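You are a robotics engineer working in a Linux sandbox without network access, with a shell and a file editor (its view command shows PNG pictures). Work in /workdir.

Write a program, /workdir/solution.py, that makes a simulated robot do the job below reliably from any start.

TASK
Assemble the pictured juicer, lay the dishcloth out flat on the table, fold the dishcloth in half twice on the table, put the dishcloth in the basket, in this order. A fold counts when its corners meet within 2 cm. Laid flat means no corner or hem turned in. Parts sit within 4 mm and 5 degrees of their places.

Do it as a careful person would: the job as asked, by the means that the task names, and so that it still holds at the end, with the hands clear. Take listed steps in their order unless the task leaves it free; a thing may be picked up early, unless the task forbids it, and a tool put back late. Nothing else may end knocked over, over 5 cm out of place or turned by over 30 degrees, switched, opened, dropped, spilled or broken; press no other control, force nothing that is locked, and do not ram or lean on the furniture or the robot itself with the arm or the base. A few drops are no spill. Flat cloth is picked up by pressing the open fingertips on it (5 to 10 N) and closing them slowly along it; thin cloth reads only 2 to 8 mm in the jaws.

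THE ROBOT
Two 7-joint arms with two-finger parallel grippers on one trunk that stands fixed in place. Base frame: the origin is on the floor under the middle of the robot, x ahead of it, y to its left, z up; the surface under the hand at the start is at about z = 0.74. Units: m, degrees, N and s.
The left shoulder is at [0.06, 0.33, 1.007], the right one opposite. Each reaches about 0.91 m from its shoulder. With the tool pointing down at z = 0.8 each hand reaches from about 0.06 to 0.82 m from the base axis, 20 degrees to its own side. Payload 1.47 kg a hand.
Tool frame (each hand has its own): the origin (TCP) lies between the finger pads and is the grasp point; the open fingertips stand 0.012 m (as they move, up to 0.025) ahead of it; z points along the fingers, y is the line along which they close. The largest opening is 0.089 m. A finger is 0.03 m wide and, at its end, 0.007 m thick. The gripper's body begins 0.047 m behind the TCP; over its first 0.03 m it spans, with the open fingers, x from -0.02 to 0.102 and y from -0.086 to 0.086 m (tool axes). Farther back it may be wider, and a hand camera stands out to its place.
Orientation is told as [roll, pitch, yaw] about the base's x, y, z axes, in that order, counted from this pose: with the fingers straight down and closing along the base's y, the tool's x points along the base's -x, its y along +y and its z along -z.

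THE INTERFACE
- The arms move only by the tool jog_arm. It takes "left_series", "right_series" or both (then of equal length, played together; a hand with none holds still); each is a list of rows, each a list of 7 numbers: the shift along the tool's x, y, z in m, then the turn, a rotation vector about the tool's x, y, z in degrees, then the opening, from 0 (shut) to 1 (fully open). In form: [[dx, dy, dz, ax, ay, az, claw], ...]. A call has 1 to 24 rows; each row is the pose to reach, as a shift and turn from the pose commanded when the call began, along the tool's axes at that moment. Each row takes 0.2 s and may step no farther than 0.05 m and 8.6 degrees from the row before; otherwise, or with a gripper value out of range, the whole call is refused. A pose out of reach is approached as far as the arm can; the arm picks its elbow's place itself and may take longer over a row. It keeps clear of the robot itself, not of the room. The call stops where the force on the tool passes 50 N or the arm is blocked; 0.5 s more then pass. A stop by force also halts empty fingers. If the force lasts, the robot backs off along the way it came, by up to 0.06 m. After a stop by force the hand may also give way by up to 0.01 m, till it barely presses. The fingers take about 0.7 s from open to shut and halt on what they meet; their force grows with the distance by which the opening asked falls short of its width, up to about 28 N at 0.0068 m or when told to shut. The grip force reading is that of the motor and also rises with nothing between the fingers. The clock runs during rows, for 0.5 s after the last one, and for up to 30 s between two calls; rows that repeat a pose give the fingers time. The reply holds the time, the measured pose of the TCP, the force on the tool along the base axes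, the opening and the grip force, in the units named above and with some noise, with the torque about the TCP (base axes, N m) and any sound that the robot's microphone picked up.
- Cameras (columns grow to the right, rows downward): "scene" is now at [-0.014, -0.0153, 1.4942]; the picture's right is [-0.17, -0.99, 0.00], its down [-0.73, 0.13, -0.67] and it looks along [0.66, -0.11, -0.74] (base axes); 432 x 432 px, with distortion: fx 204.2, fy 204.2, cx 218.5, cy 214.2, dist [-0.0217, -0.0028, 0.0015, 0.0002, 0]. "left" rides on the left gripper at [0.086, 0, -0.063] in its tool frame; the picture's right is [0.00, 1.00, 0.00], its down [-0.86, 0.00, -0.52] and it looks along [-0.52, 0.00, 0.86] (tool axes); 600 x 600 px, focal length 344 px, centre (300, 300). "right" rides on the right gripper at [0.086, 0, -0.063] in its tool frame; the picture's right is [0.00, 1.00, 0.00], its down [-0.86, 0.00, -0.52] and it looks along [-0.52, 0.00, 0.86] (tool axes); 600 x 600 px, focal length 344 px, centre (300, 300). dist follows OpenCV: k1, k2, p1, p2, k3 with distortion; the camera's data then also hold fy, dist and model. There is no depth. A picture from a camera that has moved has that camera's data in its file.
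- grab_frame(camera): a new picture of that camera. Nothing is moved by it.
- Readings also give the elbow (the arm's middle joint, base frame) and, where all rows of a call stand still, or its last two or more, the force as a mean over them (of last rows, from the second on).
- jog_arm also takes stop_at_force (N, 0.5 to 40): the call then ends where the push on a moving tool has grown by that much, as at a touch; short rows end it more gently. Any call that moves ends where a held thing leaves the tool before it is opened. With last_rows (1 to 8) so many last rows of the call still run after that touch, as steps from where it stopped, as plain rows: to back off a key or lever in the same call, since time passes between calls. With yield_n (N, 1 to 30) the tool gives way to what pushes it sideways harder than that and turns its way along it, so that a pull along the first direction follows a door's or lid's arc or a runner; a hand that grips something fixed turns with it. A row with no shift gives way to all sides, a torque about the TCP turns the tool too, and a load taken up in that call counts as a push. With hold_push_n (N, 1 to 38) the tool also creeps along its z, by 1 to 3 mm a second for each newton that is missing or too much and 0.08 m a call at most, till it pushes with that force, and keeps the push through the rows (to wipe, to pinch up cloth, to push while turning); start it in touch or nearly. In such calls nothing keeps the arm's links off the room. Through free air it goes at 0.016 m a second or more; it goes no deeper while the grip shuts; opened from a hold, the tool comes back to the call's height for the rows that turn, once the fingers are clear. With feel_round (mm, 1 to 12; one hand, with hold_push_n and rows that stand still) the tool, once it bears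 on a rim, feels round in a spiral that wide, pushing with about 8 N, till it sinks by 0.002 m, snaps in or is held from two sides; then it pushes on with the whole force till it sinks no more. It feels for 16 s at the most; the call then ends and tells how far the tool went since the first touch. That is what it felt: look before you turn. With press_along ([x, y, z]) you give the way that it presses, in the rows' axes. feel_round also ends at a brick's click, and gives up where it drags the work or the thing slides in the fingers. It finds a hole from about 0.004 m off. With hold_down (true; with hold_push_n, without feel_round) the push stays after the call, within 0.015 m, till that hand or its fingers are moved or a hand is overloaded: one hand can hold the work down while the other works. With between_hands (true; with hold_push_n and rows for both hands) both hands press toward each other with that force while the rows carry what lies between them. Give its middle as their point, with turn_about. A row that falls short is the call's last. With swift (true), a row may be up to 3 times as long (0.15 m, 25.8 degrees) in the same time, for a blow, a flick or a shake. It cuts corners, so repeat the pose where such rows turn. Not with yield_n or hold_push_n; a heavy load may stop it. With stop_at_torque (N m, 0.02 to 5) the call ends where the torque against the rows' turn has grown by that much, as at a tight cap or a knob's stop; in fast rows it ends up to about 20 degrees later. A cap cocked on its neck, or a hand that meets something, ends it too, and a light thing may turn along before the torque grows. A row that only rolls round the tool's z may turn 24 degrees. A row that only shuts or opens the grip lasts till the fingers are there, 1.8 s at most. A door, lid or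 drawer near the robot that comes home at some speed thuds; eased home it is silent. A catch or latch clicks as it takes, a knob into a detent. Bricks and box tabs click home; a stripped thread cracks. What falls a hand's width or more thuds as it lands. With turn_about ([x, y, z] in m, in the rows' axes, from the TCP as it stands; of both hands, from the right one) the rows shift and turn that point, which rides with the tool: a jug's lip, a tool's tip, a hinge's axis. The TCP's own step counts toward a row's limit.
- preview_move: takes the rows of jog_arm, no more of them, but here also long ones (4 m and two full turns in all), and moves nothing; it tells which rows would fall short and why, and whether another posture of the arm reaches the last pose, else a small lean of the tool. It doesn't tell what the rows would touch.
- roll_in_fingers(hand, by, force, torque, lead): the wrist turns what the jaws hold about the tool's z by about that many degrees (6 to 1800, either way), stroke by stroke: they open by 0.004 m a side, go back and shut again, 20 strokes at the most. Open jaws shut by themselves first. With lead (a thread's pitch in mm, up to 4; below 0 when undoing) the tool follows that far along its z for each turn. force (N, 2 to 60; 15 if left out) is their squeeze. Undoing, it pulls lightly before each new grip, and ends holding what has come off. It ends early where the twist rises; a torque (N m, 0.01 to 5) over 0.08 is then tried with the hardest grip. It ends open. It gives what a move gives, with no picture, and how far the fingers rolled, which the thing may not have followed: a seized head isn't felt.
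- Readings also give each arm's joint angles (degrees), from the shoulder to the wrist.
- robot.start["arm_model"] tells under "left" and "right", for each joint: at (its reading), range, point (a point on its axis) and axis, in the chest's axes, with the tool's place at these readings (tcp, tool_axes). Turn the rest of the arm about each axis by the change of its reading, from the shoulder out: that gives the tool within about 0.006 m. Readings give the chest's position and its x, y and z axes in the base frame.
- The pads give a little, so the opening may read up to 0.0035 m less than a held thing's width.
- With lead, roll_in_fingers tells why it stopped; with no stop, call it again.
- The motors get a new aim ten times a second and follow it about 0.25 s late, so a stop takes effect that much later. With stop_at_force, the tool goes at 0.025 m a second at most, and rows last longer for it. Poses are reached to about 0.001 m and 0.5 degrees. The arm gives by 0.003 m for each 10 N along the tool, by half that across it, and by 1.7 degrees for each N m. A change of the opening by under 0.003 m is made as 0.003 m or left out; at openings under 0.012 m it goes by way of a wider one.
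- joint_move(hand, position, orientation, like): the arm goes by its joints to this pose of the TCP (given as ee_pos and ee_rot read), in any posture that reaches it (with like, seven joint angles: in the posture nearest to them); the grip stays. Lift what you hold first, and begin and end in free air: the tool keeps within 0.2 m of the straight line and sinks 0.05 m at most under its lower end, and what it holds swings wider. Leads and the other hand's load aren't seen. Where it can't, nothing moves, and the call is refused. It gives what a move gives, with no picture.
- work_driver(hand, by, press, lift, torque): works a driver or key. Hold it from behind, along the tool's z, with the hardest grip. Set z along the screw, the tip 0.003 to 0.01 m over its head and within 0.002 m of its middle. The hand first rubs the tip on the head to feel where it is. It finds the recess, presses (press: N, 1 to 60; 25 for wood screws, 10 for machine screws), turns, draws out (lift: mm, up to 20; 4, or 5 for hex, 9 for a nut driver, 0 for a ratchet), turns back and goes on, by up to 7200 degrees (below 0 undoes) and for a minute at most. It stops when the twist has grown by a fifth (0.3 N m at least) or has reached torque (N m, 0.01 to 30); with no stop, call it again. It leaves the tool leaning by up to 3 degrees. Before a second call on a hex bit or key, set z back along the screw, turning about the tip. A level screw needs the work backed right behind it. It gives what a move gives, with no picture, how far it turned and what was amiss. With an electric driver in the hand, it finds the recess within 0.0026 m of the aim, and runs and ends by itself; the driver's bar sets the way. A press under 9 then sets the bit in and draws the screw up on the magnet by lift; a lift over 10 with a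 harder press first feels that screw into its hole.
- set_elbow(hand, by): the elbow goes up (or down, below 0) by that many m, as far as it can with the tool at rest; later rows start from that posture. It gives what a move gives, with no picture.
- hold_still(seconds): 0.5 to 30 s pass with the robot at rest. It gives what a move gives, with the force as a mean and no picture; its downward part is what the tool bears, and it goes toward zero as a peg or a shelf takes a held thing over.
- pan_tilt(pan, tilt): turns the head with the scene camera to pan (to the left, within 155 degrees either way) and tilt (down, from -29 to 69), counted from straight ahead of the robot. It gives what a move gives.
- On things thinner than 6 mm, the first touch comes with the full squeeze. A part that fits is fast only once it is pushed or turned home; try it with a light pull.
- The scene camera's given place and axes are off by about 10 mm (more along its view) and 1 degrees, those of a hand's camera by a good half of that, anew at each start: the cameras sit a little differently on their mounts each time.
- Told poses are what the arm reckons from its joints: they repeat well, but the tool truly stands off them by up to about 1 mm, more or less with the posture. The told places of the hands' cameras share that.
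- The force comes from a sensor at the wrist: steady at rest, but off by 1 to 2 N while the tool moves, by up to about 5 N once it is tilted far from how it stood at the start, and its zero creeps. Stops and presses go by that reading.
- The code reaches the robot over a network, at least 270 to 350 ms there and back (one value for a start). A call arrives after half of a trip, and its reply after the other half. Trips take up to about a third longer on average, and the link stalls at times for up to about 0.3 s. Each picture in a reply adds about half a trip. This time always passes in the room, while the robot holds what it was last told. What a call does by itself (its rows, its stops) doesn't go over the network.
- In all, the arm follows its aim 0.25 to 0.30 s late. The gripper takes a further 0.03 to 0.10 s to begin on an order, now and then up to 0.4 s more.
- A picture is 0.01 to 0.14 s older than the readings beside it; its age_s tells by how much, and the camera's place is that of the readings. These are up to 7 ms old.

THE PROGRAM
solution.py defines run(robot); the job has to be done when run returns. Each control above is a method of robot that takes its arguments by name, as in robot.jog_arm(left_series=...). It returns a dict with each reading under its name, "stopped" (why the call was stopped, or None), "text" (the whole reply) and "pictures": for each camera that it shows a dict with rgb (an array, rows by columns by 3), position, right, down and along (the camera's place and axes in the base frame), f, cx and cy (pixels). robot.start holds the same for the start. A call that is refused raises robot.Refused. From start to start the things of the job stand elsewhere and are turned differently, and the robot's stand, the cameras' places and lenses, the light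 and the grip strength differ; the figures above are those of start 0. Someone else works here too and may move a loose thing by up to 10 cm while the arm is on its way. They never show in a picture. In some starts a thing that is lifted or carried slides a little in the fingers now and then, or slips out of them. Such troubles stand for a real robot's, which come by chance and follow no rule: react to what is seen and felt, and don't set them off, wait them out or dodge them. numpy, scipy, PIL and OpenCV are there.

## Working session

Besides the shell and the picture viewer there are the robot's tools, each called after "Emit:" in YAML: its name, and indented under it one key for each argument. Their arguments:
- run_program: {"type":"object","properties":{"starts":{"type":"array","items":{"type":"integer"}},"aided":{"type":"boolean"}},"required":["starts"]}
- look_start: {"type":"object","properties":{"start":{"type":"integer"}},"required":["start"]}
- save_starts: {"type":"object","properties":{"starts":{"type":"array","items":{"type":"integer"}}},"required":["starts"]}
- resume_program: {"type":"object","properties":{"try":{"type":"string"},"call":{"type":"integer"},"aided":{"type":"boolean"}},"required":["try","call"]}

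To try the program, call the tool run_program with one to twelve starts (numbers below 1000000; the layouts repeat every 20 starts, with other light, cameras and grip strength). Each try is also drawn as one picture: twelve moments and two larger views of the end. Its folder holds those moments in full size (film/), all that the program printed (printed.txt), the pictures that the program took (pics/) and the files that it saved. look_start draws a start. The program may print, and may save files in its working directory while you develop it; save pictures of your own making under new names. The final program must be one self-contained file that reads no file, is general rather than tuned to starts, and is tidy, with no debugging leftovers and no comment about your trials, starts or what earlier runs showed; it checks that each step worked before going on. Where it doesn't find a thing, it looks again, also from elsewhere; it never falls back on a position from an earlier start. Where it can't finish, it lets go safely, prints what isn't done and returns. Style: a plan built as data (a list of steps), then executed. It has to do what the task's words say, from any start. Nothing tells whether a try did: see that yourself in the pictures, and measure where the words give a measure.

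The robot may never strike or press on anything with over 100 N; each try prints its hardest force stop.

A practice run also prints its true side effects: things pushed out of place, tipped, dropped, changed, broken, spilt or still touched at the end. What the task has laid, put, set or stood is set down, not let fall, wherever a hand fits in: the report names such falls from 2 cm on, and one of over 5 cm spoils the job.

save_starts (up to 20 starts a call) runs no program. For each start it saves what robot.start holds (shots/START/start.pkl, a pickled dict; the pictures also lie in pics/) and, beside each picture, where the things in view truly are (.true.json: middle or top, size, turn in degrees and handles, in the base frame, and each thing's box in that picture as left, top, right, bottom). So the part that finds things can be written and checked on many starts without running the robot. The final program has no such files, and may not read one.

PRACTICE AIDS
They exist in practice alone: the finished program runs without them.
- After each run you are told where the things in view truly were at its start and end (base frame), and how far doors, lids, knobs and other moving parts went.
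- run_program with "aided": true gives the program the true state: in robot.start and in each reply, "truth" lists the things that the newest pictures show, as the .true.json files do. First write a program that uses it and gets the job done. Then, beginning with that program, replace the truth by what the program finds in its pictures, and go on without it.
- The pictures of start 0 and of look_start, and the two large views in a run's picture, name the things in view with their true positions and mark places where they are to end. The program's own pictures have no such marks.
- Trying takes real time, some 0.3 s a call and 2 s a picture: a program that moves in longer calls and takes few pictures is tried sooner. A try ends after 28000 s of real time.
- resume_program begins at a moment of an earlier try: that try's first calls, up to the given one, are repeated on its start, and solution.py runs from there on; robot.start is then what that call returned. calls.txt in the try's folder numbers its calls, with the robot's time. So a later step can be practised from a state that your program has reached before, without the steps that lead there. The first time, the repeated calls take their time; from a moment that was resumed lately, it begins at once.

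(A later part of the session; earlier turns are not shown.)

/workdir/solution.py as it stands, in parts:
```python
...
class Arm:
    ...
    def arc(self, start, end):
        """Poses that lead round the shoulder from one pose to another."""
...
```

```bash
cd /workdir && cat src/b_parts.py src/c_juicer.py
```

```text
# ---------------------------------------------------------------- finding the juicer's parts

TRAY = TABLE + 0.004


@dataclass(frozen=True)
class Part:
    """A round part.  Its rings are given by radius and height over its foot, in mm.

    edges are (radius, height, weight); a weight below zero marks a ring of radial slots.
    patches are (colour, radius, height, weight); below zero, the colour must be absent.
    """
    name: str
    radius: float
    height: float
    edges: tuple
    patches: tuple


STAND = Part("stand", 0.066, 0.028,
             ((59.5, 27.5, 0.35), (53.25, 27, 0.25), (65, 12, 0.2), (66, 0, 0.2), (51, 16, 0.2)),
             (("green", 56, 28, 0.4), ("green", 62, 14, 0.4), ("green", 76, 14, -0.8)))
CUP = Part("cup", 0.0555, 0.075, ((55.5, 75, 0.4), (52, 74.5, 0.4), (47, 5, 0.3), (50, 0.5, 0.3)),
           (("pale", 20, 5, 0.2),))
STRAINER = Part("strainer", 0.06, 0.026,
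                ((60.25, 15.5, 0.3), (50.25, 25.5, 0.2), (53.25, 25, 0.15), (46.75, 4, 0.1),
                 (36, 4, -0.35)),
                (("pale", 20, 4, 0.15), ("pale", 56, 16, 0.15)))
SIEVE = Part("sieve", 0.045, 0.026, ((45.25, 2, 0.45), (31, 2.5, 0.45), (38.25, 3, -0.1)),
             (("orange", 32.5, 2, 0.3), ("orange", 43.5, 2, 0.3), ("orange", 20, 2, -0.3),
              ("orange", 54, 2, -0.3)))
LIME = Part("lime cone", 0.019, 0.034, ((19.25, 8, 0.8), (8, 26.5, 0.1), (2, 33.5, 0.1)),
            (("green", 14, 15, 0.4), ("green", 3, 30, 0.2), ("green", 27, 8, -0.6)))
LEMON = Part("lemon cone", 0.029, 0.054, ((29, 10, 0.85), (2, 54, 0.15)),
             (("yellow", 23, 20, 0.4), ("yellow", 8, 42, 0.2), ("yellow", 39, 8, -0.6)))
DOME = Part("dome", 0.0595, 0.069,
            ((59, 30.5, 0.35), (39.75, 51, 0.3), (12, 54, 0.4), (5, 68.5, 0.2)),
            (("pale", 25, 51, 0.2),))
GRIP = Part("grip", 0.0145, 0.023, ((15, 15, 0.45), (12.25, 22, 0.55)),
            (("yellow", 10, 23, 0.6), ("yellow", 23, 15, -0.6)))
PARTS = (STAND, LEMON, SIEVE, LIME, GRIP, STRAINER, DOME, CUP)


@dataclass(frozen=True)
class Sighting:
    """The middle of a part's foot, its lean as a rotation vector, and how well it fitted."""
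    foot: np.ndarray
    score: float = 0.0
    tilt: tuple = (0.0, 0.0)

    @property
    def axes(self):
        return turn([*self.tilt, 0.0])


def circle(count):
    angles = np.linspace(0, 2 * np.pi, count, endpoint=False)
    return np.column_stack([np.cos(angles), np.sin(angles), np.zeros(count)])


def ring_kernels(radius, step):
    """Filters that average along a ring: plainly, and against its doubled normal angle."""
    reach = math.ceil(radius / step) + 1
    x, y = np.mgrid[-reach:reach + 1, -reach:reach + 1]
    weight = np.maximum(0, 1 - abs(np.hypot(x, y) - radius / step))
    weight, angle = weight / weight.sum(), np.arctan2(x, y)
    return [(weight * wave).astype(np.float32) for wave in (1, np.cos(2 * angle), np.sin(2 * angle))]


def scan_rings(part, views, foot, reach, step=0.0015, taken=()):
    """The place within reach of a foot, and at its height, where the part fits best.

    It does not stand in the places that are taken, given as (foot, radius).
    """
    margin = part.radius + 0.014
    grid = Map(foot, np.add(reach, margin), step)
    total, count = 0, 0
    for view in views:
        score = 0
        for radius, z, weight in part.edges:
            field = edge_field(grid.of(view, view.light, foot[2] + z / 1000), 0.02)
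            _, cosine, sine = ring_kernels(radius / 1000, step)
            score += weight * (cv2.filter2D(field[..., 0], -1, cosine)
                               + cv2.filter2D(field[..., 1], -1, sine))
        for colour, radius, z, weight in part.patches:
            seen = grid.of(view, view.colours[colour], foot[2] + z / 1000)
            score += weight * cv2.filter2D(seen, -1, ring_kernels(radius / 1000, step)[0])
        unhidden = grid.of(view, view.unhidden, foot[2] + part.height / 2)
        shown = cv2.blur(unhidden, (2 * round(part.radius / step) + 1,) * 2) ** 2
        total, count = total + shown * score, count + shown
    scores = np.where((abs(grid.xy - foot[:2]) <= reach).all(2), total / (count + 0.3), -1)
    for other, radius in taken:
        scores[np.linalg.norm(grid.xy - other[:2], axis=2) < radius] = -1
    return Sighting(np.r_[grid.peak(scores), foot[2]], float(scores.max()))


def fit_rings(part, views, guess, free=2):
    """Lay the part's rings on the edges in the views.

    Two free numbers fit its place, three also its height and five also its lean.
    """
    spokes = circle(90)
    radii, heights, weights = np.array(part.edges, float).T
    rings = (radii[:, None, None] * spokes + heights[:, None, None] * UP) / 1000
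    scale = np.array([0.001, 0.001, 0.001, 1.0, 1.0])
    numbers = np.r_[guess.foot, guess.tilt] / scale

    def score(values, fields):
        values = np.r_[values, numbers[free:]] * scale
        points = rings @ turn([*values[3:], 0.0]).T + values[:3]
        total = 0.0
        for view, field in zip(views, fields):
            pixels = view.pixels(points)
            run = np.roll(pixels, 1, 1) - np.roll(pixels, -1, 1)
            angle = 2 * np.arctan2(run[..., 0], -run[..., 1])
            edge = view.sample(field, points)
            total += weights @ (edge[..., 0] * np.cos(angle) + edge[..., 1] * np.sin(angle)).mean(1)
        return total / len(views)

    for blur, stride in ((2.0, 1.5), (0.6, 0.4)):
        fields = [cv2.GaussianBlur(view.edges, (0, 0), blur) for view in views]
        simplex = numbers[:free] + stride * np.vstack([np.zeros(free), np.eye(free)])
        best = minimize(lambda values: -score(values, fields), numbers[:free], method="Nelder-Mead",
                        options={"initial_simplex": simplex, "xatol": 0.04, "fatol": 1e-3})
        numbers[:free] = best.x
    numbers *= scale
    return Sighting(numbers[:3], -float(best.fun), tuple(numbers[3:].tolist()))


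def best_bearing(views, images, seen, points, weights):
    """The turn about a part's axis at which weighted points (mm) meet the highest values."""
    angles = np.arange(-180, 180, 0.5)
    places = np.einsum("tab,pb->tpa", turn(angles[:, None] * UP), np.array(points) / 1000)
    places = places @ seen.axes.T + seen.foot
    score = 0
    for view, image in zip(views, images):
        shown = view.sample(view.unhidden, places).min(1) > 0.9
        if shown.any():
            values = view.sample(image, places) @ weights
            score += np.where(shown, values - np.median(values[shown]), 0)
    return float(angles[np.argmax(score)])


def handle_bearing(views, cup):
    """Where the cup's white handle points."""
    path = ((62, 64), (68, 64), (74, 63), (80, 60), (84, 52), (85, 44))
    points = [(r, side, z) for side in (-2, 2, -13, 13) for r, z in path]
    images = [view.light[..., 2].copy() for view in views]
    return best_bearing(views, images, cup, points, np.repeat([1, 1, -1, -1], len(path)))


def tab_bearing(views, sieve):
    """Where one of the sieve's two upright tabs stands."""
    points = list(itertools.product((-43, -40, -37, -34, 34, 37, 40, 43), (-1, 1), (9, 14, 19, 24)))
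    images = [np.clip(view.tint[0], 0.3, 0.9) for view in views]
    return best_bearing(views, images, sieve, points, np.ones(len(points)))


def support(part, views, seen):
    """The height of what a part stands on: the bare table or the tray."""
    around = np.r_[seen.foot[:2], TABLE] + circle(36) * (part.radius + 0.012)
    wood, pale = (sum(view.sample(view.colours[name], around).sum() for view in views)
                  for name in ("wood", "pale"))
    return TABLE if wood > pale else TRAY


# ---------------------------------------------------------------- assembling the juicer

@dataclass(frozen=True)
class Fitting:
    """How a part is taken and where it sits.

    The fingertips reach down to `tips` over its foot and `aside` from its axis, around a
    spot `width` thick.  Seated, its foot is `seat` over the foot of `base`, the part that
    centres it, and has `play` to either side.
    """
    part: Part
    base: Part
    seat: float
    tips: float
    width: float
    aside: float = 0.0
    play: float = 0.0
    clicks: bool = False


CUP_TAPER = 4.5
HANDLE_BEARING = -90.0
PART_SURVEY = (((0.45, 0.3), 0.46, 40, 31), ((0.48, 0.25), 0.42, 90, 10), ((0.45, 0.35), 0.42, 180, 0),
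               ((0.5, 0.1), 0.46, 180, -20), ((0.45, 0.15), 0.42, 260, 10))
CLOTH_SURVEY = (((0.45, -0.3), 0.42, 180, 0), ((0.6, -0.15), 0.47, 180, -25), ((0.5, -0.1), 0.42, 100, 10),
                ((0.5, -0.15), 0.42, 260, 10), ((0.55, -0.1), 0.48, 320, 31))


def survey(body, hand, stations):
    return body.survey(hand, [viewpoint((*xy, TABLE), *rest) for xy, *rest in stations])


def hand_points(tool, opening):
    """Points on the outside of the fingers and under the gripper's body."""
    tip = tip_ahead(opening)
    fingers = [(x, side * (opening / 2 + thick), tip - back) for x in (-0.015, 0, 0.015) for side in (-1, 1)
               for back, thick in ((0, 0.007), (0.02, 0.012), (0.04, 0.024), (0.059, 0.042))]
    body = itertools.product(np.linspace(-0.02, 0.102, 7), np.linspace(-0.05, 0.05, 5), [-0.047])
    return np.array([*fingers, *body]) @ axes_of(tool).T + tool[:3]


def carried(tool, start, end, twist=0.0):
    """The tool pose that takes a held part from one sighting to another, twisted on its axis."""
    change = end.axes @ turn(twist * UP) @ start.axes.T
    return pose_of(end.foot + change @ (tool[:3] - start.foot), change @ axes_of(tool))


class Juicer:
    """The parts, where they were last seen, and the left hand's work on them."""

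    def __init__(self, body):
        self.body = body
        self.seen, self.stack, self.views = {}, [STAND], []
        self.handle = HANDLE_BEARING

    # Looking

    def search(self):
        """Find the stand and the loose parts from high above."""
        self.body.park("right")
        self.views, taken = survey(self.body, "left", PART_SURVEY), []
        for part in PARTS:
            if part is STAND or part not in self.stack:
                seen = scan_rings(part, self.views, np.array([0.5, 0.22, TRAY]), (0.3, 0.44), 0.002, taken)
                log("search", part.name, seen, SPY.foot(part))
                if seen.score > 0.5 or part not in self.seen:
                    taken.append((seen.foot, part.radius))
                    self.note(part, replace(seen, foot=np.r_[seen.foot[:2], support(part, self.views, seen)]))

    def note(self, part, seen):
        """Remember where a part is; the parts that are assembled move together."""
        shift = np.r_[(seen.foot - self.seen.get(part, seen).foot)[:2], 0]
        if part in self.stack and length(shift) > 0.004:
            for other in self.stack:
                self.seen[other] = replace(self.seen[other], foot=self.seen[other].foot + shift)
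        self.seen[part] = seen

    def from_above(self, part):
        """A picture from as straight above a part as the arm can get."""
        body, target = self.body, self.seen[part].foot + part.height * UP
        inward = body.arms["left"].heading(target) + 180
        for slant, roll in itertools.product((0, 15, 30), (0, 45, -45, 90, -90)):
            tool = viewpoint(target, 0.19, inward + roll, slant)
            if body.reaches("left", tool, at_height(tool, max(tool[2], self.level()))):
                self.travel(tool, FULL_OPENING)
                return body.look("left")
        raise Trouble(f"the {part.name} is out of reach")

    def locate(self, part):
        """Measure a part from above; look farther afield if it has gone."""
        for _ in range(4):
            view, foot = self.from_above(part), self.seen[part].foot
            near = scan_rings(part, [view], foot, 0.008)
            log("locate", part.name, near, SPY.foot(part))
            if near.score > 0.58:
                self.note(part, fit_rings(part, [view], near))
                return view
            taken = [(seen.foot, other.radius) for other, seen in self.seen.items()
                     if other is not part and not (part in self.stack and other in self.stack)]
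            far = scan_rings(part, [view], foot, 0.14, 0.002, taken)
            log("  far", far)
            if far.score < 0.55:
                self.search()
            elif part in self.stack:
                self.note(part, far)
            else:
                self.note(part, replace(far, foot=np.r_[far.foot[:2], support(part, [view], far)]))
        raise Trouble(f"the {part.name} is not to be seen standing anywhere")

    # Moving

    def top(self, parts):
        return max(self.seen[part].foot[2] + part.height for part in parts)

    def level(self):
        """The height at which the empty hand clears all parts."""
        return self.top(self.seen) + 0.06

    def travel(self, goal, opening=None, hanging=0.0):
        """Take the left hand to a pose, over all the parts on the way."""
        body, level = self.body, self.level() + hanging
        start, end = (at_height(tool, max(level, tool[2])) for tool in (body.aim["left"], goal))
        way = [start] * 2 * (body.aim["left"][2] < level - 0.005) + body.arms["left"].arc(start, end)
        way[-1] = np.r_[end, opening or body.opening["left"]]
        if body.move("left", *way, goal):
            body.swing("left", at_height(goal, max(goal[2], level + 0.08)))
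            if body.move("left", np.r_[goal, way[-1][6]]):
                raise Trouble("the left hand is held up on its way")

    def clearance(self, part, tool, opening):
        points, least = hand_points(tool, opening), 0.015
        for other, seen in self.seen.items():
            if other is not part:
                radius = 0.092 if other is CUP else other.radius
                beside = np.linalg.norm(points[:, :2] - seen.foot[:2], axis=1) - radius
                least = min(least, np.maximum(beside, points[:, 2] - seen.foot[2] - other.height).min())
        return least

    def grasps(self, fitting, views):
        """Ways to take an upright part, as (side, yaw, lean, yaw at its seat)."""
        part, level = fitting.part, np.zeros(2)
        if part is CUP:
            handle = handle_bearing(views, self.seen[part])
            return [(handle + 180, handle + flip, toward(handle) * CUP_TAPER, HANDLE_BEARING + flip)
                    for flip in (-90, 90)]
        if part is SIEVE:
            tab = tab_bearing(views, self.seen[part])
            return [(side, side, level, self.handle + 180) for side in (tab, tab + 180)]
        return [(0, yaw, level, self.handle + 180) for yaw in range(0, 360, 15)]

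    def choose_grasp(self, fitting, views, opening):
        """The reachable grasp with the most room, and the hand's yaw at the part's seat."""
        part, arm, choices = fitting.part, self.body.arms["left"], []
        for side, yaw, lean, seat_yaw in self.grasps(fitting, views):
            tool = tips_at(fitting.aside * toward(side), fitting.tips, yaw, lean, fitting.width)
            tool = carried(tool, Sighting(np.zeros(3)), self.seen[part])
            rolls = abs(arm.roll(tool)) + abs(arm.roll(pose(self.seen[STAND].foot, 0, seat_yaw)))
            camera_to_leaflet = max(0.3, -toward(yaw)[0]) * (part is SIEVE)
            merit = self.clearance(part, tool, opening) - 0.02 * camera_to_leaflet - 1e-5 * rolls
            choices.append((merit, tool, seat_yaw))
        for _, tool, seat_yaw in sorted(choices, key=lambda choice: -choice[0]):
            if self.body.reaches("left", tool, at_height(tool, self.level() + fitting.tips)):
                return tool, seat_yaw
        raise Trouble(f"the {part.name} is out of reach")

    def holds(self, fitting):
        return abs(self.body.width("left") - fitting.width) < 0.0022

    def let_go(self, fitting, seen):
        body = self.body
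        body.grip("left", fitting.width + 0.008, rows=2)
        self.seen[fitting.part] = seen
        body.move("left", at_height(body.aim["left"], seen.foot[2] + fitting.part.height + 0.045))

    def take(self, fitting):
        """Grasp a part and lift it; tell how it is held, or None if that has not worked."""
        body, part = self.body, fitting.part
        above = self.locate(part)
        seen, opening = self.seen[part], fitting.width + (0.022 if fitting.width < 0.02 else 0.014)
        tool, _ = self.choose_grasp(fitting, [above, *self.views], opening)
        self.travel(at_height(tool, seen.foot[2] + part.height + 0.085), FULL_OPENING)
        slanted = body.look("left")
        again = fit_rings(part, [slanted], seen)
        log("take", seen, again, SPY.foot(part))
        if again.score < 0.4 or length(again.foot - seen.foot) > 0.004:
            return None
        tool, seat_yaw = self.choose_grasp(fitting, [above, slanted], opening)
        body.settle("left", np.r_[at_height(tool, max(tool[2], seen.foot[2] + part.height + 0.034)), opening])
        if body.move("left", tool, stop_at_force=6):
            return None
        body.grip("left", 0, rows=4)
        if not self.holds(fitting):
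            body.grip("left", opening)
            return None
        grasp = body.tool("left")
        if not fitting.aside:
            closing = axes_of(grasp)[:, 1]
            seen = replace(seen, foot=seen.foot - closing * (closing @ (seen.foot - grasp[:3])))
        log("held", seen, SPY.foot(part))
        body.move("left", shifted(body.aim["left"], z=0.02), step=0.01)
        return grasp, seen, seat_yaw

    def seat_of(self, fitting):
        """Where a part belongs: on its base, and as near the stand's axis as its play allows."""
        foot = self.seen[fitting.base].foot + fitting.seat * UP
        off = (self.seen[STAND].foot - foot)[:2]
        return Sighting(foot + np.r_[unit(off) * min(length(off), fitting.play), 0])

    def lower(self, seat):
        """Lower the held part till it bears; tell how far short of its seat that is."""
        self.body.move("left", shifted(seat, z=-0.008), stop_at_force=4, step=0.003)
        return self.body.tool("left")[2] - seat[2]

    def insert(self, fitting, seat):
        """Lower the held part into its seat, feeling for it if it lands on a rim."""
        body, slack = self.body, 0.004 if fitting.clicks else 0.0025
        short = self.lower(seat)
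        log("touch", round(short * 1000, 1), SPY.foot(fitting.part), SPY.foot(fitting.base))
        if slack < short < 0.03 and self.holds(fitting):
            body.move("left", body.aim["left"], wait=3, hold_push_n=9, feel_round=5)
            body.move("left", shifted(body.aim["left"], z=0.003))
            short = self.lower(at_height(body.aim["left"], seat[2]))
            log("felt", round(short * 1000, 1), SPY.foot(fitting.part), SPY.foot(fitting.base))
        return -0.004 < short < slack and self.holds(fitting)

    def put(self, fitting, grasp, held, seat_yaw):
        """Set the held part in its seat, or back where it stood if it does not go in."""
        body, goal = self.body, self.seat_of(fitting)
        seat = carried(grasp, held, goal, seat_yaw - grasp[5])
        over = shifted(seat, z=self.top(self.stack) - goal.foot[2] + 0.015)
        self.travel(over, hanging=fitting.tips)
        body.settle("left", over)
        if self.holds(fitting) and self.insert(fitting, seat):
            self.let_go(fitting, goal)
            return True
        if self.holds(fitting):
            self.travel(shifted(grasp, z=0.035), hanging=fitting.tips + 0.015)
            self.lower(grasp)
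            self.let_go(fitting, held)
        return False

    def press(self, fitting):
        """Press a part home with the shut fingertips; tell whether it is home."""
        body, seen = self.body, self.seen[fitting.part]
        tool = tips_at(seen.foot, seen.foot[2] + fitting.part.height, body.aim["left"][5])
        for force in (28, 36):
            self.travel(shifted(tool, z=0.03), 1e-6)
            body.settle("left", shifted(tool, z=0.01))
            body.move("left", shifted(tool, z=-0.016), stop_at_force=force, step=0.002)
            clicked, short = body.heard_click(), body.tool("left")[2] - tool[2]
            log("press", round(short * 1000, 1), clicked, SPY.foot(fitting.part))
            body.move("left", shifted(tool, z=0.02))
            if clicked:
                return True
        return abs(short) < 0.002

    def sits(self, fitting):
        """Whether the part is seen level in its place."""
        part, goal = fitting.part, self.seen[fitting.base].foot + fitting.seat * UP
        view = self.from_above(part)
        seen = self.seen[part] = fit_rings(part, [view], scan_rings(part, [view], goal, 0.008))
        log("sits", seen, SPY.foot(part), "\n   fit5", fit_rings(part, [view], seen, 5))
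        if part is CUP:
            self.handle = handle_bearing([view], seen)
        if part is SIEVE:
            log("tab", tab_bearing([view], seen), self.handle)
        return seen.score > 0.5 and length(seen.foot - goal) < 0.0035

    def fit(self, fitting):
        """Put one part on the juicer."""
        log("=====", fitting.part.name)
        for attempt in range(6):
            if attempt or fitting.base is STAND:
                self.locate(self.stack[-1])
            taken = self.take(fitting)
            if (taken and self.put(fitting, *taken) and (not fitting.clicks or self.press(fitting))
                    and self.sits(fitting)):
                self.stack.append(fitting.part)
                return
            log("RETRY", SPY.foot(fitting.part))
        raise Trouble(f"the {fitting.part.name} does not sit in its place")


FITTINGS = (
    Fitting(CUP, STAND, seat=0.016, tips=0.05, width=0.0056, aside=0.0507),
    Fitting(STRAINER, CUP, seat=0.063, tips=0.006, width=0.01, play=0.001),
    Fitting(SIEVE, STRAINER, seat=0.004, tips=0.007, width=0.004, aside=0.03, play=0.0005),
    Fitting(LIME, STRAINER, seat=0.004, tips=0.005, width=0.038, clicks=True),
    Fitting(LEMON, LIME, seat=0.0, tips=0.005, width=0.058),
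    Fitting(DOME, STRAINER, seat=0.016, tips=0.0555, width=0.012, play=0.001),
    Fitting(GRIP, DOME, seat=0.0545, tips=0.006, width=0.029, clicks=True),
)
```

```bash
cd /workdir && cat dev/build.sh dev/hook.py dev/sec.sh dev/env.py dev/x2.py
```

```text
#!/bin/bash
# build.sh [experiment file]: with a file, a practice build; without, the final program
cd /workdir
if [ -n "$1" ]; then cat src/*.py dev/hook.py "$1" > solution.py; else cat src/*.py | grep -v '^ *log(' > solution.py; fi
python3 -m py_compile solution.py && rm -rf __pycache__


# ---- practice-only logging ----
import pickle, time, traceback, sys
np.set_printoptions(precision=4, suppress=True, linewidth=200)
LOG = open("log.txt", "w", buffering=1)
NAMES={'stand':'juicer stand','cup':'juice cup','strainer':'pip strainer','sieve':'pulp sieve','lime cone':'lime cone','lemon cone':'lemon cone','dome':'dust dome','grip':'dome grip'}
def log(*a): print(' '.join(map(str,a)).replace('np.float64','').replace('array','').replace('Sighting',''), file=LOG)
class Spy:
    def __init__(s, robot):
        s._r = robot; s.start = robot.start; s.Refused = robot.Refused; s.n = 0; s.truth = {}; s.t = 0; s.hist=[]; s.t0=time.time(); s.note(robot.start)
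    def note(s, r):
        for t in r.get('truth') or []: s.truth[t['name']] = t
        if r.get('truth'): s.hist.append((s.n, r['truth'], {k:v for k,v in r.items() if k.endswith(('ee_pos','ee_rot','width','time_s'))}))
    def __getattr__(s, name):
        f = getattr(s._r, name)
        def call(**kw):
            try: r = f(**kw)
            except s.Refused as e:
                s.n += 1; log(f'  #{s.n} {name} REFUSED', e); raise
            s.n += 1; s.note(r); s.t = r.get('time_s', s.t)
            if name == 'grab_frame': log(f'  #{s.n} pic', kw['camera']); return r
            hs = [h for h in HANDS if h + '_series' in kw or kw.get('hand') == h] or ['left']
            o = {k: v for k, v in kw.items() if k not in ('left_series', 'right_series', 'position', 'orientation', 'like', 'hand')}
            extra = [l for l in r['text'].split('\n') if not l.startswith(('left_', 'right_', 'time_s', 'chest', 'head', 'truth')) and l.strip() and 'all rows' not in l.lower() and 'joints allow' not in l]
            log(f'  #{s.n} {s.t} {name[:5]}', len(kw.get(hs[0] + '_series', [])), o or '', *[f"{h[0]} {r[h+'_ee_pos']} {r[h+'_ee_rot']} F{r.get(h+'_mean force', r[h+'_wrist_force'])} w{r[h+'_grip_width']}" for h in hs], 'STOP ' + r['stopped'].split('; the commanded')[0].replace('the force on the tool changed by as much as was asked','force') if r['stopped'] else '', ' | '.join(l for l in extra if not (r['stopped'] and l[:15] in r['stopped']))[:300], {k:v for k,v in r.items() if k not in s.start and k not in ('truth','stopped','text') and 'mean' not in k and 'allow' not in k and 'stopped' not in k and k!='heard'} or '')
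            return r
        return call
    def foot(s, part):
        t = s.truth.get(NAMES[part.name])
        if not t: return None
        c = np.array([*t['centre'][:2], t['foot_top_z'][0]])
        if part.name == 'cup': c[:2] -= 0.018 * toward(t['yaw'])
        return c, t['tilt'], t['yaw']
def run(robot):
    global SPY
    SPY = Spy(robot)
    try: experiment(SPY)
    except Exception:
        log(traceback.format_exc()); print(traceback.format_exc().strip().split('\n')[-1][:200])
    finally:
        pickle.dump(SPY.hist, open('truth.pkl', 'wb'))
        if BODIES: pickle.dump(BODIES[0].cameras, open('cameras.pkl', 'wb'))
        log('wall', round(time.time() - SPY.t0), 'sim', SPY.t)
BODIES = []
_init = Body.__init__
def _init2(self, robot): _init(self, robot); BODIES.append(self)
Body.__init__ = _init2
#!/bin/bash
# sec.sh run start name [all]: one section of a log
f=$(ls /workdir/runs/$(printf %03d $1)_start$2/log.txt)
awk -v n="$3" '/^=====/{p=index($0,n)>0} p' $f | { if [ -z "$4" ]; then grep -vE '^  #' ; else cat; fi; } | python3 -c "
import sys,re
for l in sys.stdin:
    l=re.sub(r'(\d\.\d{4})\d+',r'\1',l.rstrip()); l=re.sub(r'[()\[\],]|foot=|score=|tilt=',' ',l); print(re.sub(' +',' ',l)[:230])"
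import glob, json, os, pickle, sys, time
for _f in sorted(glob.glob('/workdir/src/*.py')): exec(compile(open(_f).read(),_f,'exec'))
def log(*a): pass
class SPY:
    foot=staticmethod(lambda p:None)
np.set_printoptions(precision=4,suppress=True,linewidth=170)
def load(f):
    p={k:(np.array(v) if isinstance(v,list) else v) for k,v in json.load(open(f[:-4]+'.json')).items()}
    p['rgb']=np.ascontiguousarray(cv2.imread(f)[:,:,::-1]); return p
def files(d,h): return [f for f in sorted(glob.glob(d+f'/pics/*_{h}.png'),key=lambda s:int(os.path.basename(s).split('_')[0])) if not os.path.basename(f).startswith('000_')]
def camera(d,h,n=5):
    if os.path.exists(d+'/cameras.pkl'):
        c=pickle.load(open(d+'/cameras.pkl','rb'))
        if h in c: return c[h]
    c=f'/workdir/dev/cache/{os.path.basename(d)}_{h}.pkl'
    if not os.path.exists(c):
        pics=[load(f) for f in files(d,h)[:n]]; pickle.dump((fit_mount(pics),colour_cast(pics)),open(c,'wb'))
    return pickle.load(open(c,'rb'))
def views(d,h):
    c=camera(d,h); return [View(load(f),*c) for f in files(d,h)]
def sheet(ims,out='/workdir/v/m.png',cols=4,size=None):
    ims=[np.ascontiguousarray(i if i.ndim==3 else np.dstack([i]*3)).astype(np.uint8) for i in ims]
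    if size: ims=[cv2.resize(i,(size,int(size*i.shape[0]/i.shape[1])),interpolation=cv2.INTER_AREA if size<i.shape[1] else cv2.INTER_CUBIC) for i in ims]
    H=max(i.shape[0] for i in ims); W=max(i.shape[1] for i in ims)
    ims=[np.pad(i,((0,H-i.shape[0]),(0,W-i.shape[1]),(0,0))) for i in ims]
    cols=min(cols,len(ims))
    while len(ims)%cols: ims.append(ims[0]*0)
    cv2.imwrite(out,np.vstack([np.hstack(ims[i:i+cols]) for i in range(0,len(ims),cols)])[:,:,::-1])
NAMES={'stand':'juicer stand','cup':'juice cup','strainer':'pip strainer','sieve':'pulp sieve','lime':'lime cone','lemon':'lemon cone','dome':'dust dome','grip':'dome grip'}
def true_foot(t):
    c=np.array([*t['centre'][:2],t['foot_top_z'][0]])
    if t['name']=='juice cup': c[:2]-=0.018*toward(t['yaw'])
    return c

def truth0(d):
    T={}
    for n,tr,*_ in pickle.load(open(d+'/truth.pkl','rb')):
        for t in tr: T.setdefault(t['name'],t)
    return T
KEY={p:NAMES[p.name.split()[0]] for p in PARTS}
def experiment(robot):
    b = Body(robot); J = Juicer(b)
    J.search()
    if int(robot.start['right_ee_pos'][0] * 1e4) % 2 == 5: pass
    rng = np.random.default_rng(int(J.seen[STAND].foot[0] * 1e4))
    orig = J.seat_of; tried = set()
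    def seat_of(f):
        s = orig(f)
        if f not in tried and INJECT:
            tried.add(f); e = INJECT * toward(rng.uniform(0, 360)); log('inject', e); s = replace(s, foot=s.foot + np.r_[e, 0])
        return s
    J.seat_of = seat_of
    for f in FITTINGS: J.fit(f)
    b.park('left')
    log('FINAL', [(p.name, robot.foot(p)) for p in PARTS])
INJECT = 0.003
```

```bash
cd /workdir && python3 - <<'E'
s=open('src/c_juicer.py').read()
s=s.replace('''        way = [start] * 2 * (body.aim["left"][2] < level - 0.005) + body.arms["left"].arc(start, end)
''','''        way = [start, start] if body.aim["left"][2] < level - 0.005 else []
        way += body.arms["left"].arc(start, end)
''')
open('src/c_juicer.py','w').write(s)
E
dev/build.sh dev/x2.py; python3 -m pyflakes solution.py 2>&1 | head; nproc; free -g
```

```text
python3.13: No module named pyflakes
2
               total        used        free      shared  buff/cache   available
Mem:               3           0           3           0           0           3
Swap:              0           0           0
```

Emit:
run_program:
  starts: [29,31,21]
  aided: true

```text
start 29: the program ran to its end; ended at 252 s after 113 calls; force stops 0; side effects: none; picture: runs/013_start29/film.png
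truly, at the start (base frame, m): juicer stand middle [0.294, 0.15, 0.754], turned 10.0 degrees; juice cup middle [0.473, 0.539, 0.781], turned 5.0 degrees; pip strainer middle [0.297, 0.548, 0.757], turned -95.0 degrees; pulp sieve middle [0.498, 0.203, 0.753], turned -2.0 degrees; lemon cone middle [0.35, 0.424, 0.771], turned -95.0 degrees; dust dome middle [0.465, 0.394, 0.778], turned -95.0 degrees; lime cone middle [0.286, 0.381, 0.761], turned -95.0 degrees; dome grip middle [0.257, 0.448, 0.755], turned -95.0 degrees; dishcloth middle [0.376, -0.181, 0.755], its own corners [[0.505, -0.172, 0.741], [0.451, -0.308, 0.741], [0.265, -0.155, 0.741], [0.333, -0.008, 0.741]], 42% lying open; table top [0.585, 0.365, 0.74], turned 90.0 degrees; linen tray top [0.695, -0.234, 0.745], turned -62.0 degrees; draining tray middle [0.379, 0.473, 0.746], turned -95.0 degrees; leaflet middle [0.713, 0.235, 0.873], turned -91.0 degrees
truly, at the end (base frame, m): juicer stand middle [0.294, 0.147, 0.754], turned 0.0 degrees; juice cup middle [0.295, 0.13, 0.793], turned -88.0 degrees; pip strainer middle [0.294, 0.148, 0.832], turned 134.0 degrees; pulp sieve middle [0.294, 0.149, 0.836], turned -85.0 degrees; lemon cone middle [0.35, 0.424, 0.771], turned -95.0 degrees; dust dome middle [0.465, 0.394, 0.778], turned -95.0 degrees; lime cone middle [0.286, 0.381, 0.761], turned -95.0 degrees; dome grip middle [0.257, 0.448, 0.755], turned -95.0 degrees; dishcloth middle [0.376, -0.181, 0.755], its own corners [[0.505, -0.172, 0.741], [0.451, -0.308, 0.741], [0.265, -0.155, 0.741], [0.333, -0.008, 0.741]], 42% lying open; linen tray top [0.695, -0.234, 0.745], turned -62.0 degrees; draining tray middle [0.379, 0.473, 0.746], turned -95.0 degrees; leaflet middle [0.713,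 0.235, 0.873], turned -91.0 degrees
<run_path>.Trouble: the lime cone is out of reach

start 31: the program ran to its end; ended at 83 s after 36 calls; force stops 0; side effects: none; picture: runs/013_start31/film.png
truly, at the start (base frame, m): juicer stand middle [0.308, -0.037, 0.754], turned -59.0 degrees; juice cup middle [0.465, 0.34, 0.781], turned 11.0 degrees; pip strainer middle [0.289, 0.33, 0.757], turned -89.0 degrees; pulp sieve middle [0.478, -0.001, 0.753], turned -6.0 degrees; lemon cone middle [0.355, 0.212, 0.771], turned -89.0 degrees; dust dome middle [0.473, 0.195, 0.778], turned -89.0 degrees; lime cone middle [0.296, 0.162, 0.761], turned -89.0 degrees; dome grip middle [0.26, 0.225, 0.755], turned -89.0 degrees; dishcloth middle [0.39, -0.387, 0.757], its own corners [[0.493, -0.309, 0.741], [0.507, -0.481, 0.741], [0.284, -0.439, 0.742], [0.269, -0.26, 0.741]], 41% lying open; table top [0.585, 0.165, 0.74], turned 90.0 degrees; linen tray top [0.706, -0.408, 0.745], turned -86.0 degrees; draining tray middle [0.379, 0.264, 0.746], turned -89.0 degrees; basket middle [0.706, -0.408, 0.76], turned -86.0 degrees; leaflet middle [0.717, -0.022, 0.873], turned -93.0 degrees
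truly, at the end (base frame, m): juicer stand middle [0.308, -0.037, 0.754], turned -59.0 degrees; juice cup middle [0.309, -0.055, 0.793], turned -90.0 degrees; pip strainer middle [0.289, 0.33, 0.757], turned -89.0 degrees; pulp sieve middle [0.478, -0.001, 0.753], turned -6.0 degrees; lemon cone middle [0.355, 0.212, 0.771], turned -89.0 degrees; dust dome middle [0.473, 0.195, 0.778], turned -89.0 degrees; lime cone middle [0.296, 0.162, 0.761], turned -89.0 degrees; dome grip middle [0.26, 0.225, 0.755], turned -89.0 degrees; dishcloth middle [0.39, -0.387, 0.757], its own corners [[0.493, -0.309, 0.741], [0.507, -0.481, 0.741], [0.284, -0.439, 0.742], [0.269, -0.26, 0.741]], 41% lying open; table top [0.585, 0.165, 0.74], turned 90.0 degrees; linen tray top [0.706, -0.408, 0.745], turned -86.0 degrees; draining tray middle [0.379, 0.264, 0.746], turned -89.0 degrees
<run_path>.Trouble: the strainer is out of reach

start 21: the program ran to its end; ended at 475 s after 227 calls; force stops 0; side effects: none; picture: runs/013_start21/film.png
truly, at the start (base frame, m): juicer stand middle [0.459, 0.149, 0.754], turned 21.0 degrees; juice cup middle [0.63, 0.479, 0.781], turned 11.0 degrees; pip strainer middle [0.454, 0.47, 0.757], turned -89.0 degrees; pulp sieve middle [0.651, 0.135, 0.753], turned 15.0 degrees; lemon cone middle [0.52, 0.352, 0.771], turned -89.0 degrees; dust dome middle [0.638, 0.334, 0.778], turned -89.0 degrees; lime cone middle [0.461, 0.302, 0.761], turned -89.0 degrees; dome grip middle [0.425, 0.365, 0.755], turned -89.0 degrees; dishcloth middle [0.515, -0.263, 0.755], its own corners [[0.676, -0.249, 0.741], [0.618, -0.372, 0.741], [0.367, -0.291, 0.741], [0.464, -0.093, 0.741]], 44% lying open; table top [0.735,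 0.315, 0.74], turned 90.0 degrees; linen tray top [0.839, -0.284, 0.745], turned -103.0 degrees; draining tray middle [0.544, 0.404, 0.746], turned -89.0 degrees
truly, at the end (base frame, m): juicer stand middle [0.46, 0.149, 0.754], turned 8.0 degrees; juice cup middle [0.461, 0.132, 0.793], turned -87.0 degrees; pip strainer middle [0.461, 0.15, 0.832], turned 169.0 degrees; pulp sieve middle [0.46, 0.15, 0.836], turned 92.0 degrees; lemon cone middle [0.461, 0.149, 0.85], turned 44.0 degrees; dust dome middle [0.462, 0.15, 0.869], turned 163.0 degrees; dome grip middle [0.425, 0.365, 0.755], turned -89.0 degrees; dishcloth middle [0.515, -0.263, 0.755], its own corners [[0.676, -0.249, 0.741], [0.618, -0.372, 0.741], [0.367, -0.291, 0.741], [0.464, -0.093, 0.741]], 44% lying open; table top [0.735, 0.315, 0.74], turned 90.0 degrees; linen tray top [0.839, -0.284, 0.745], turned -103.0 degrees; draining tray middle [0.544, 0.404, 0.746], turned -89.0 degrees
<run_path>.Trouble: the lemon cone is not to be seen standing anywhere
```

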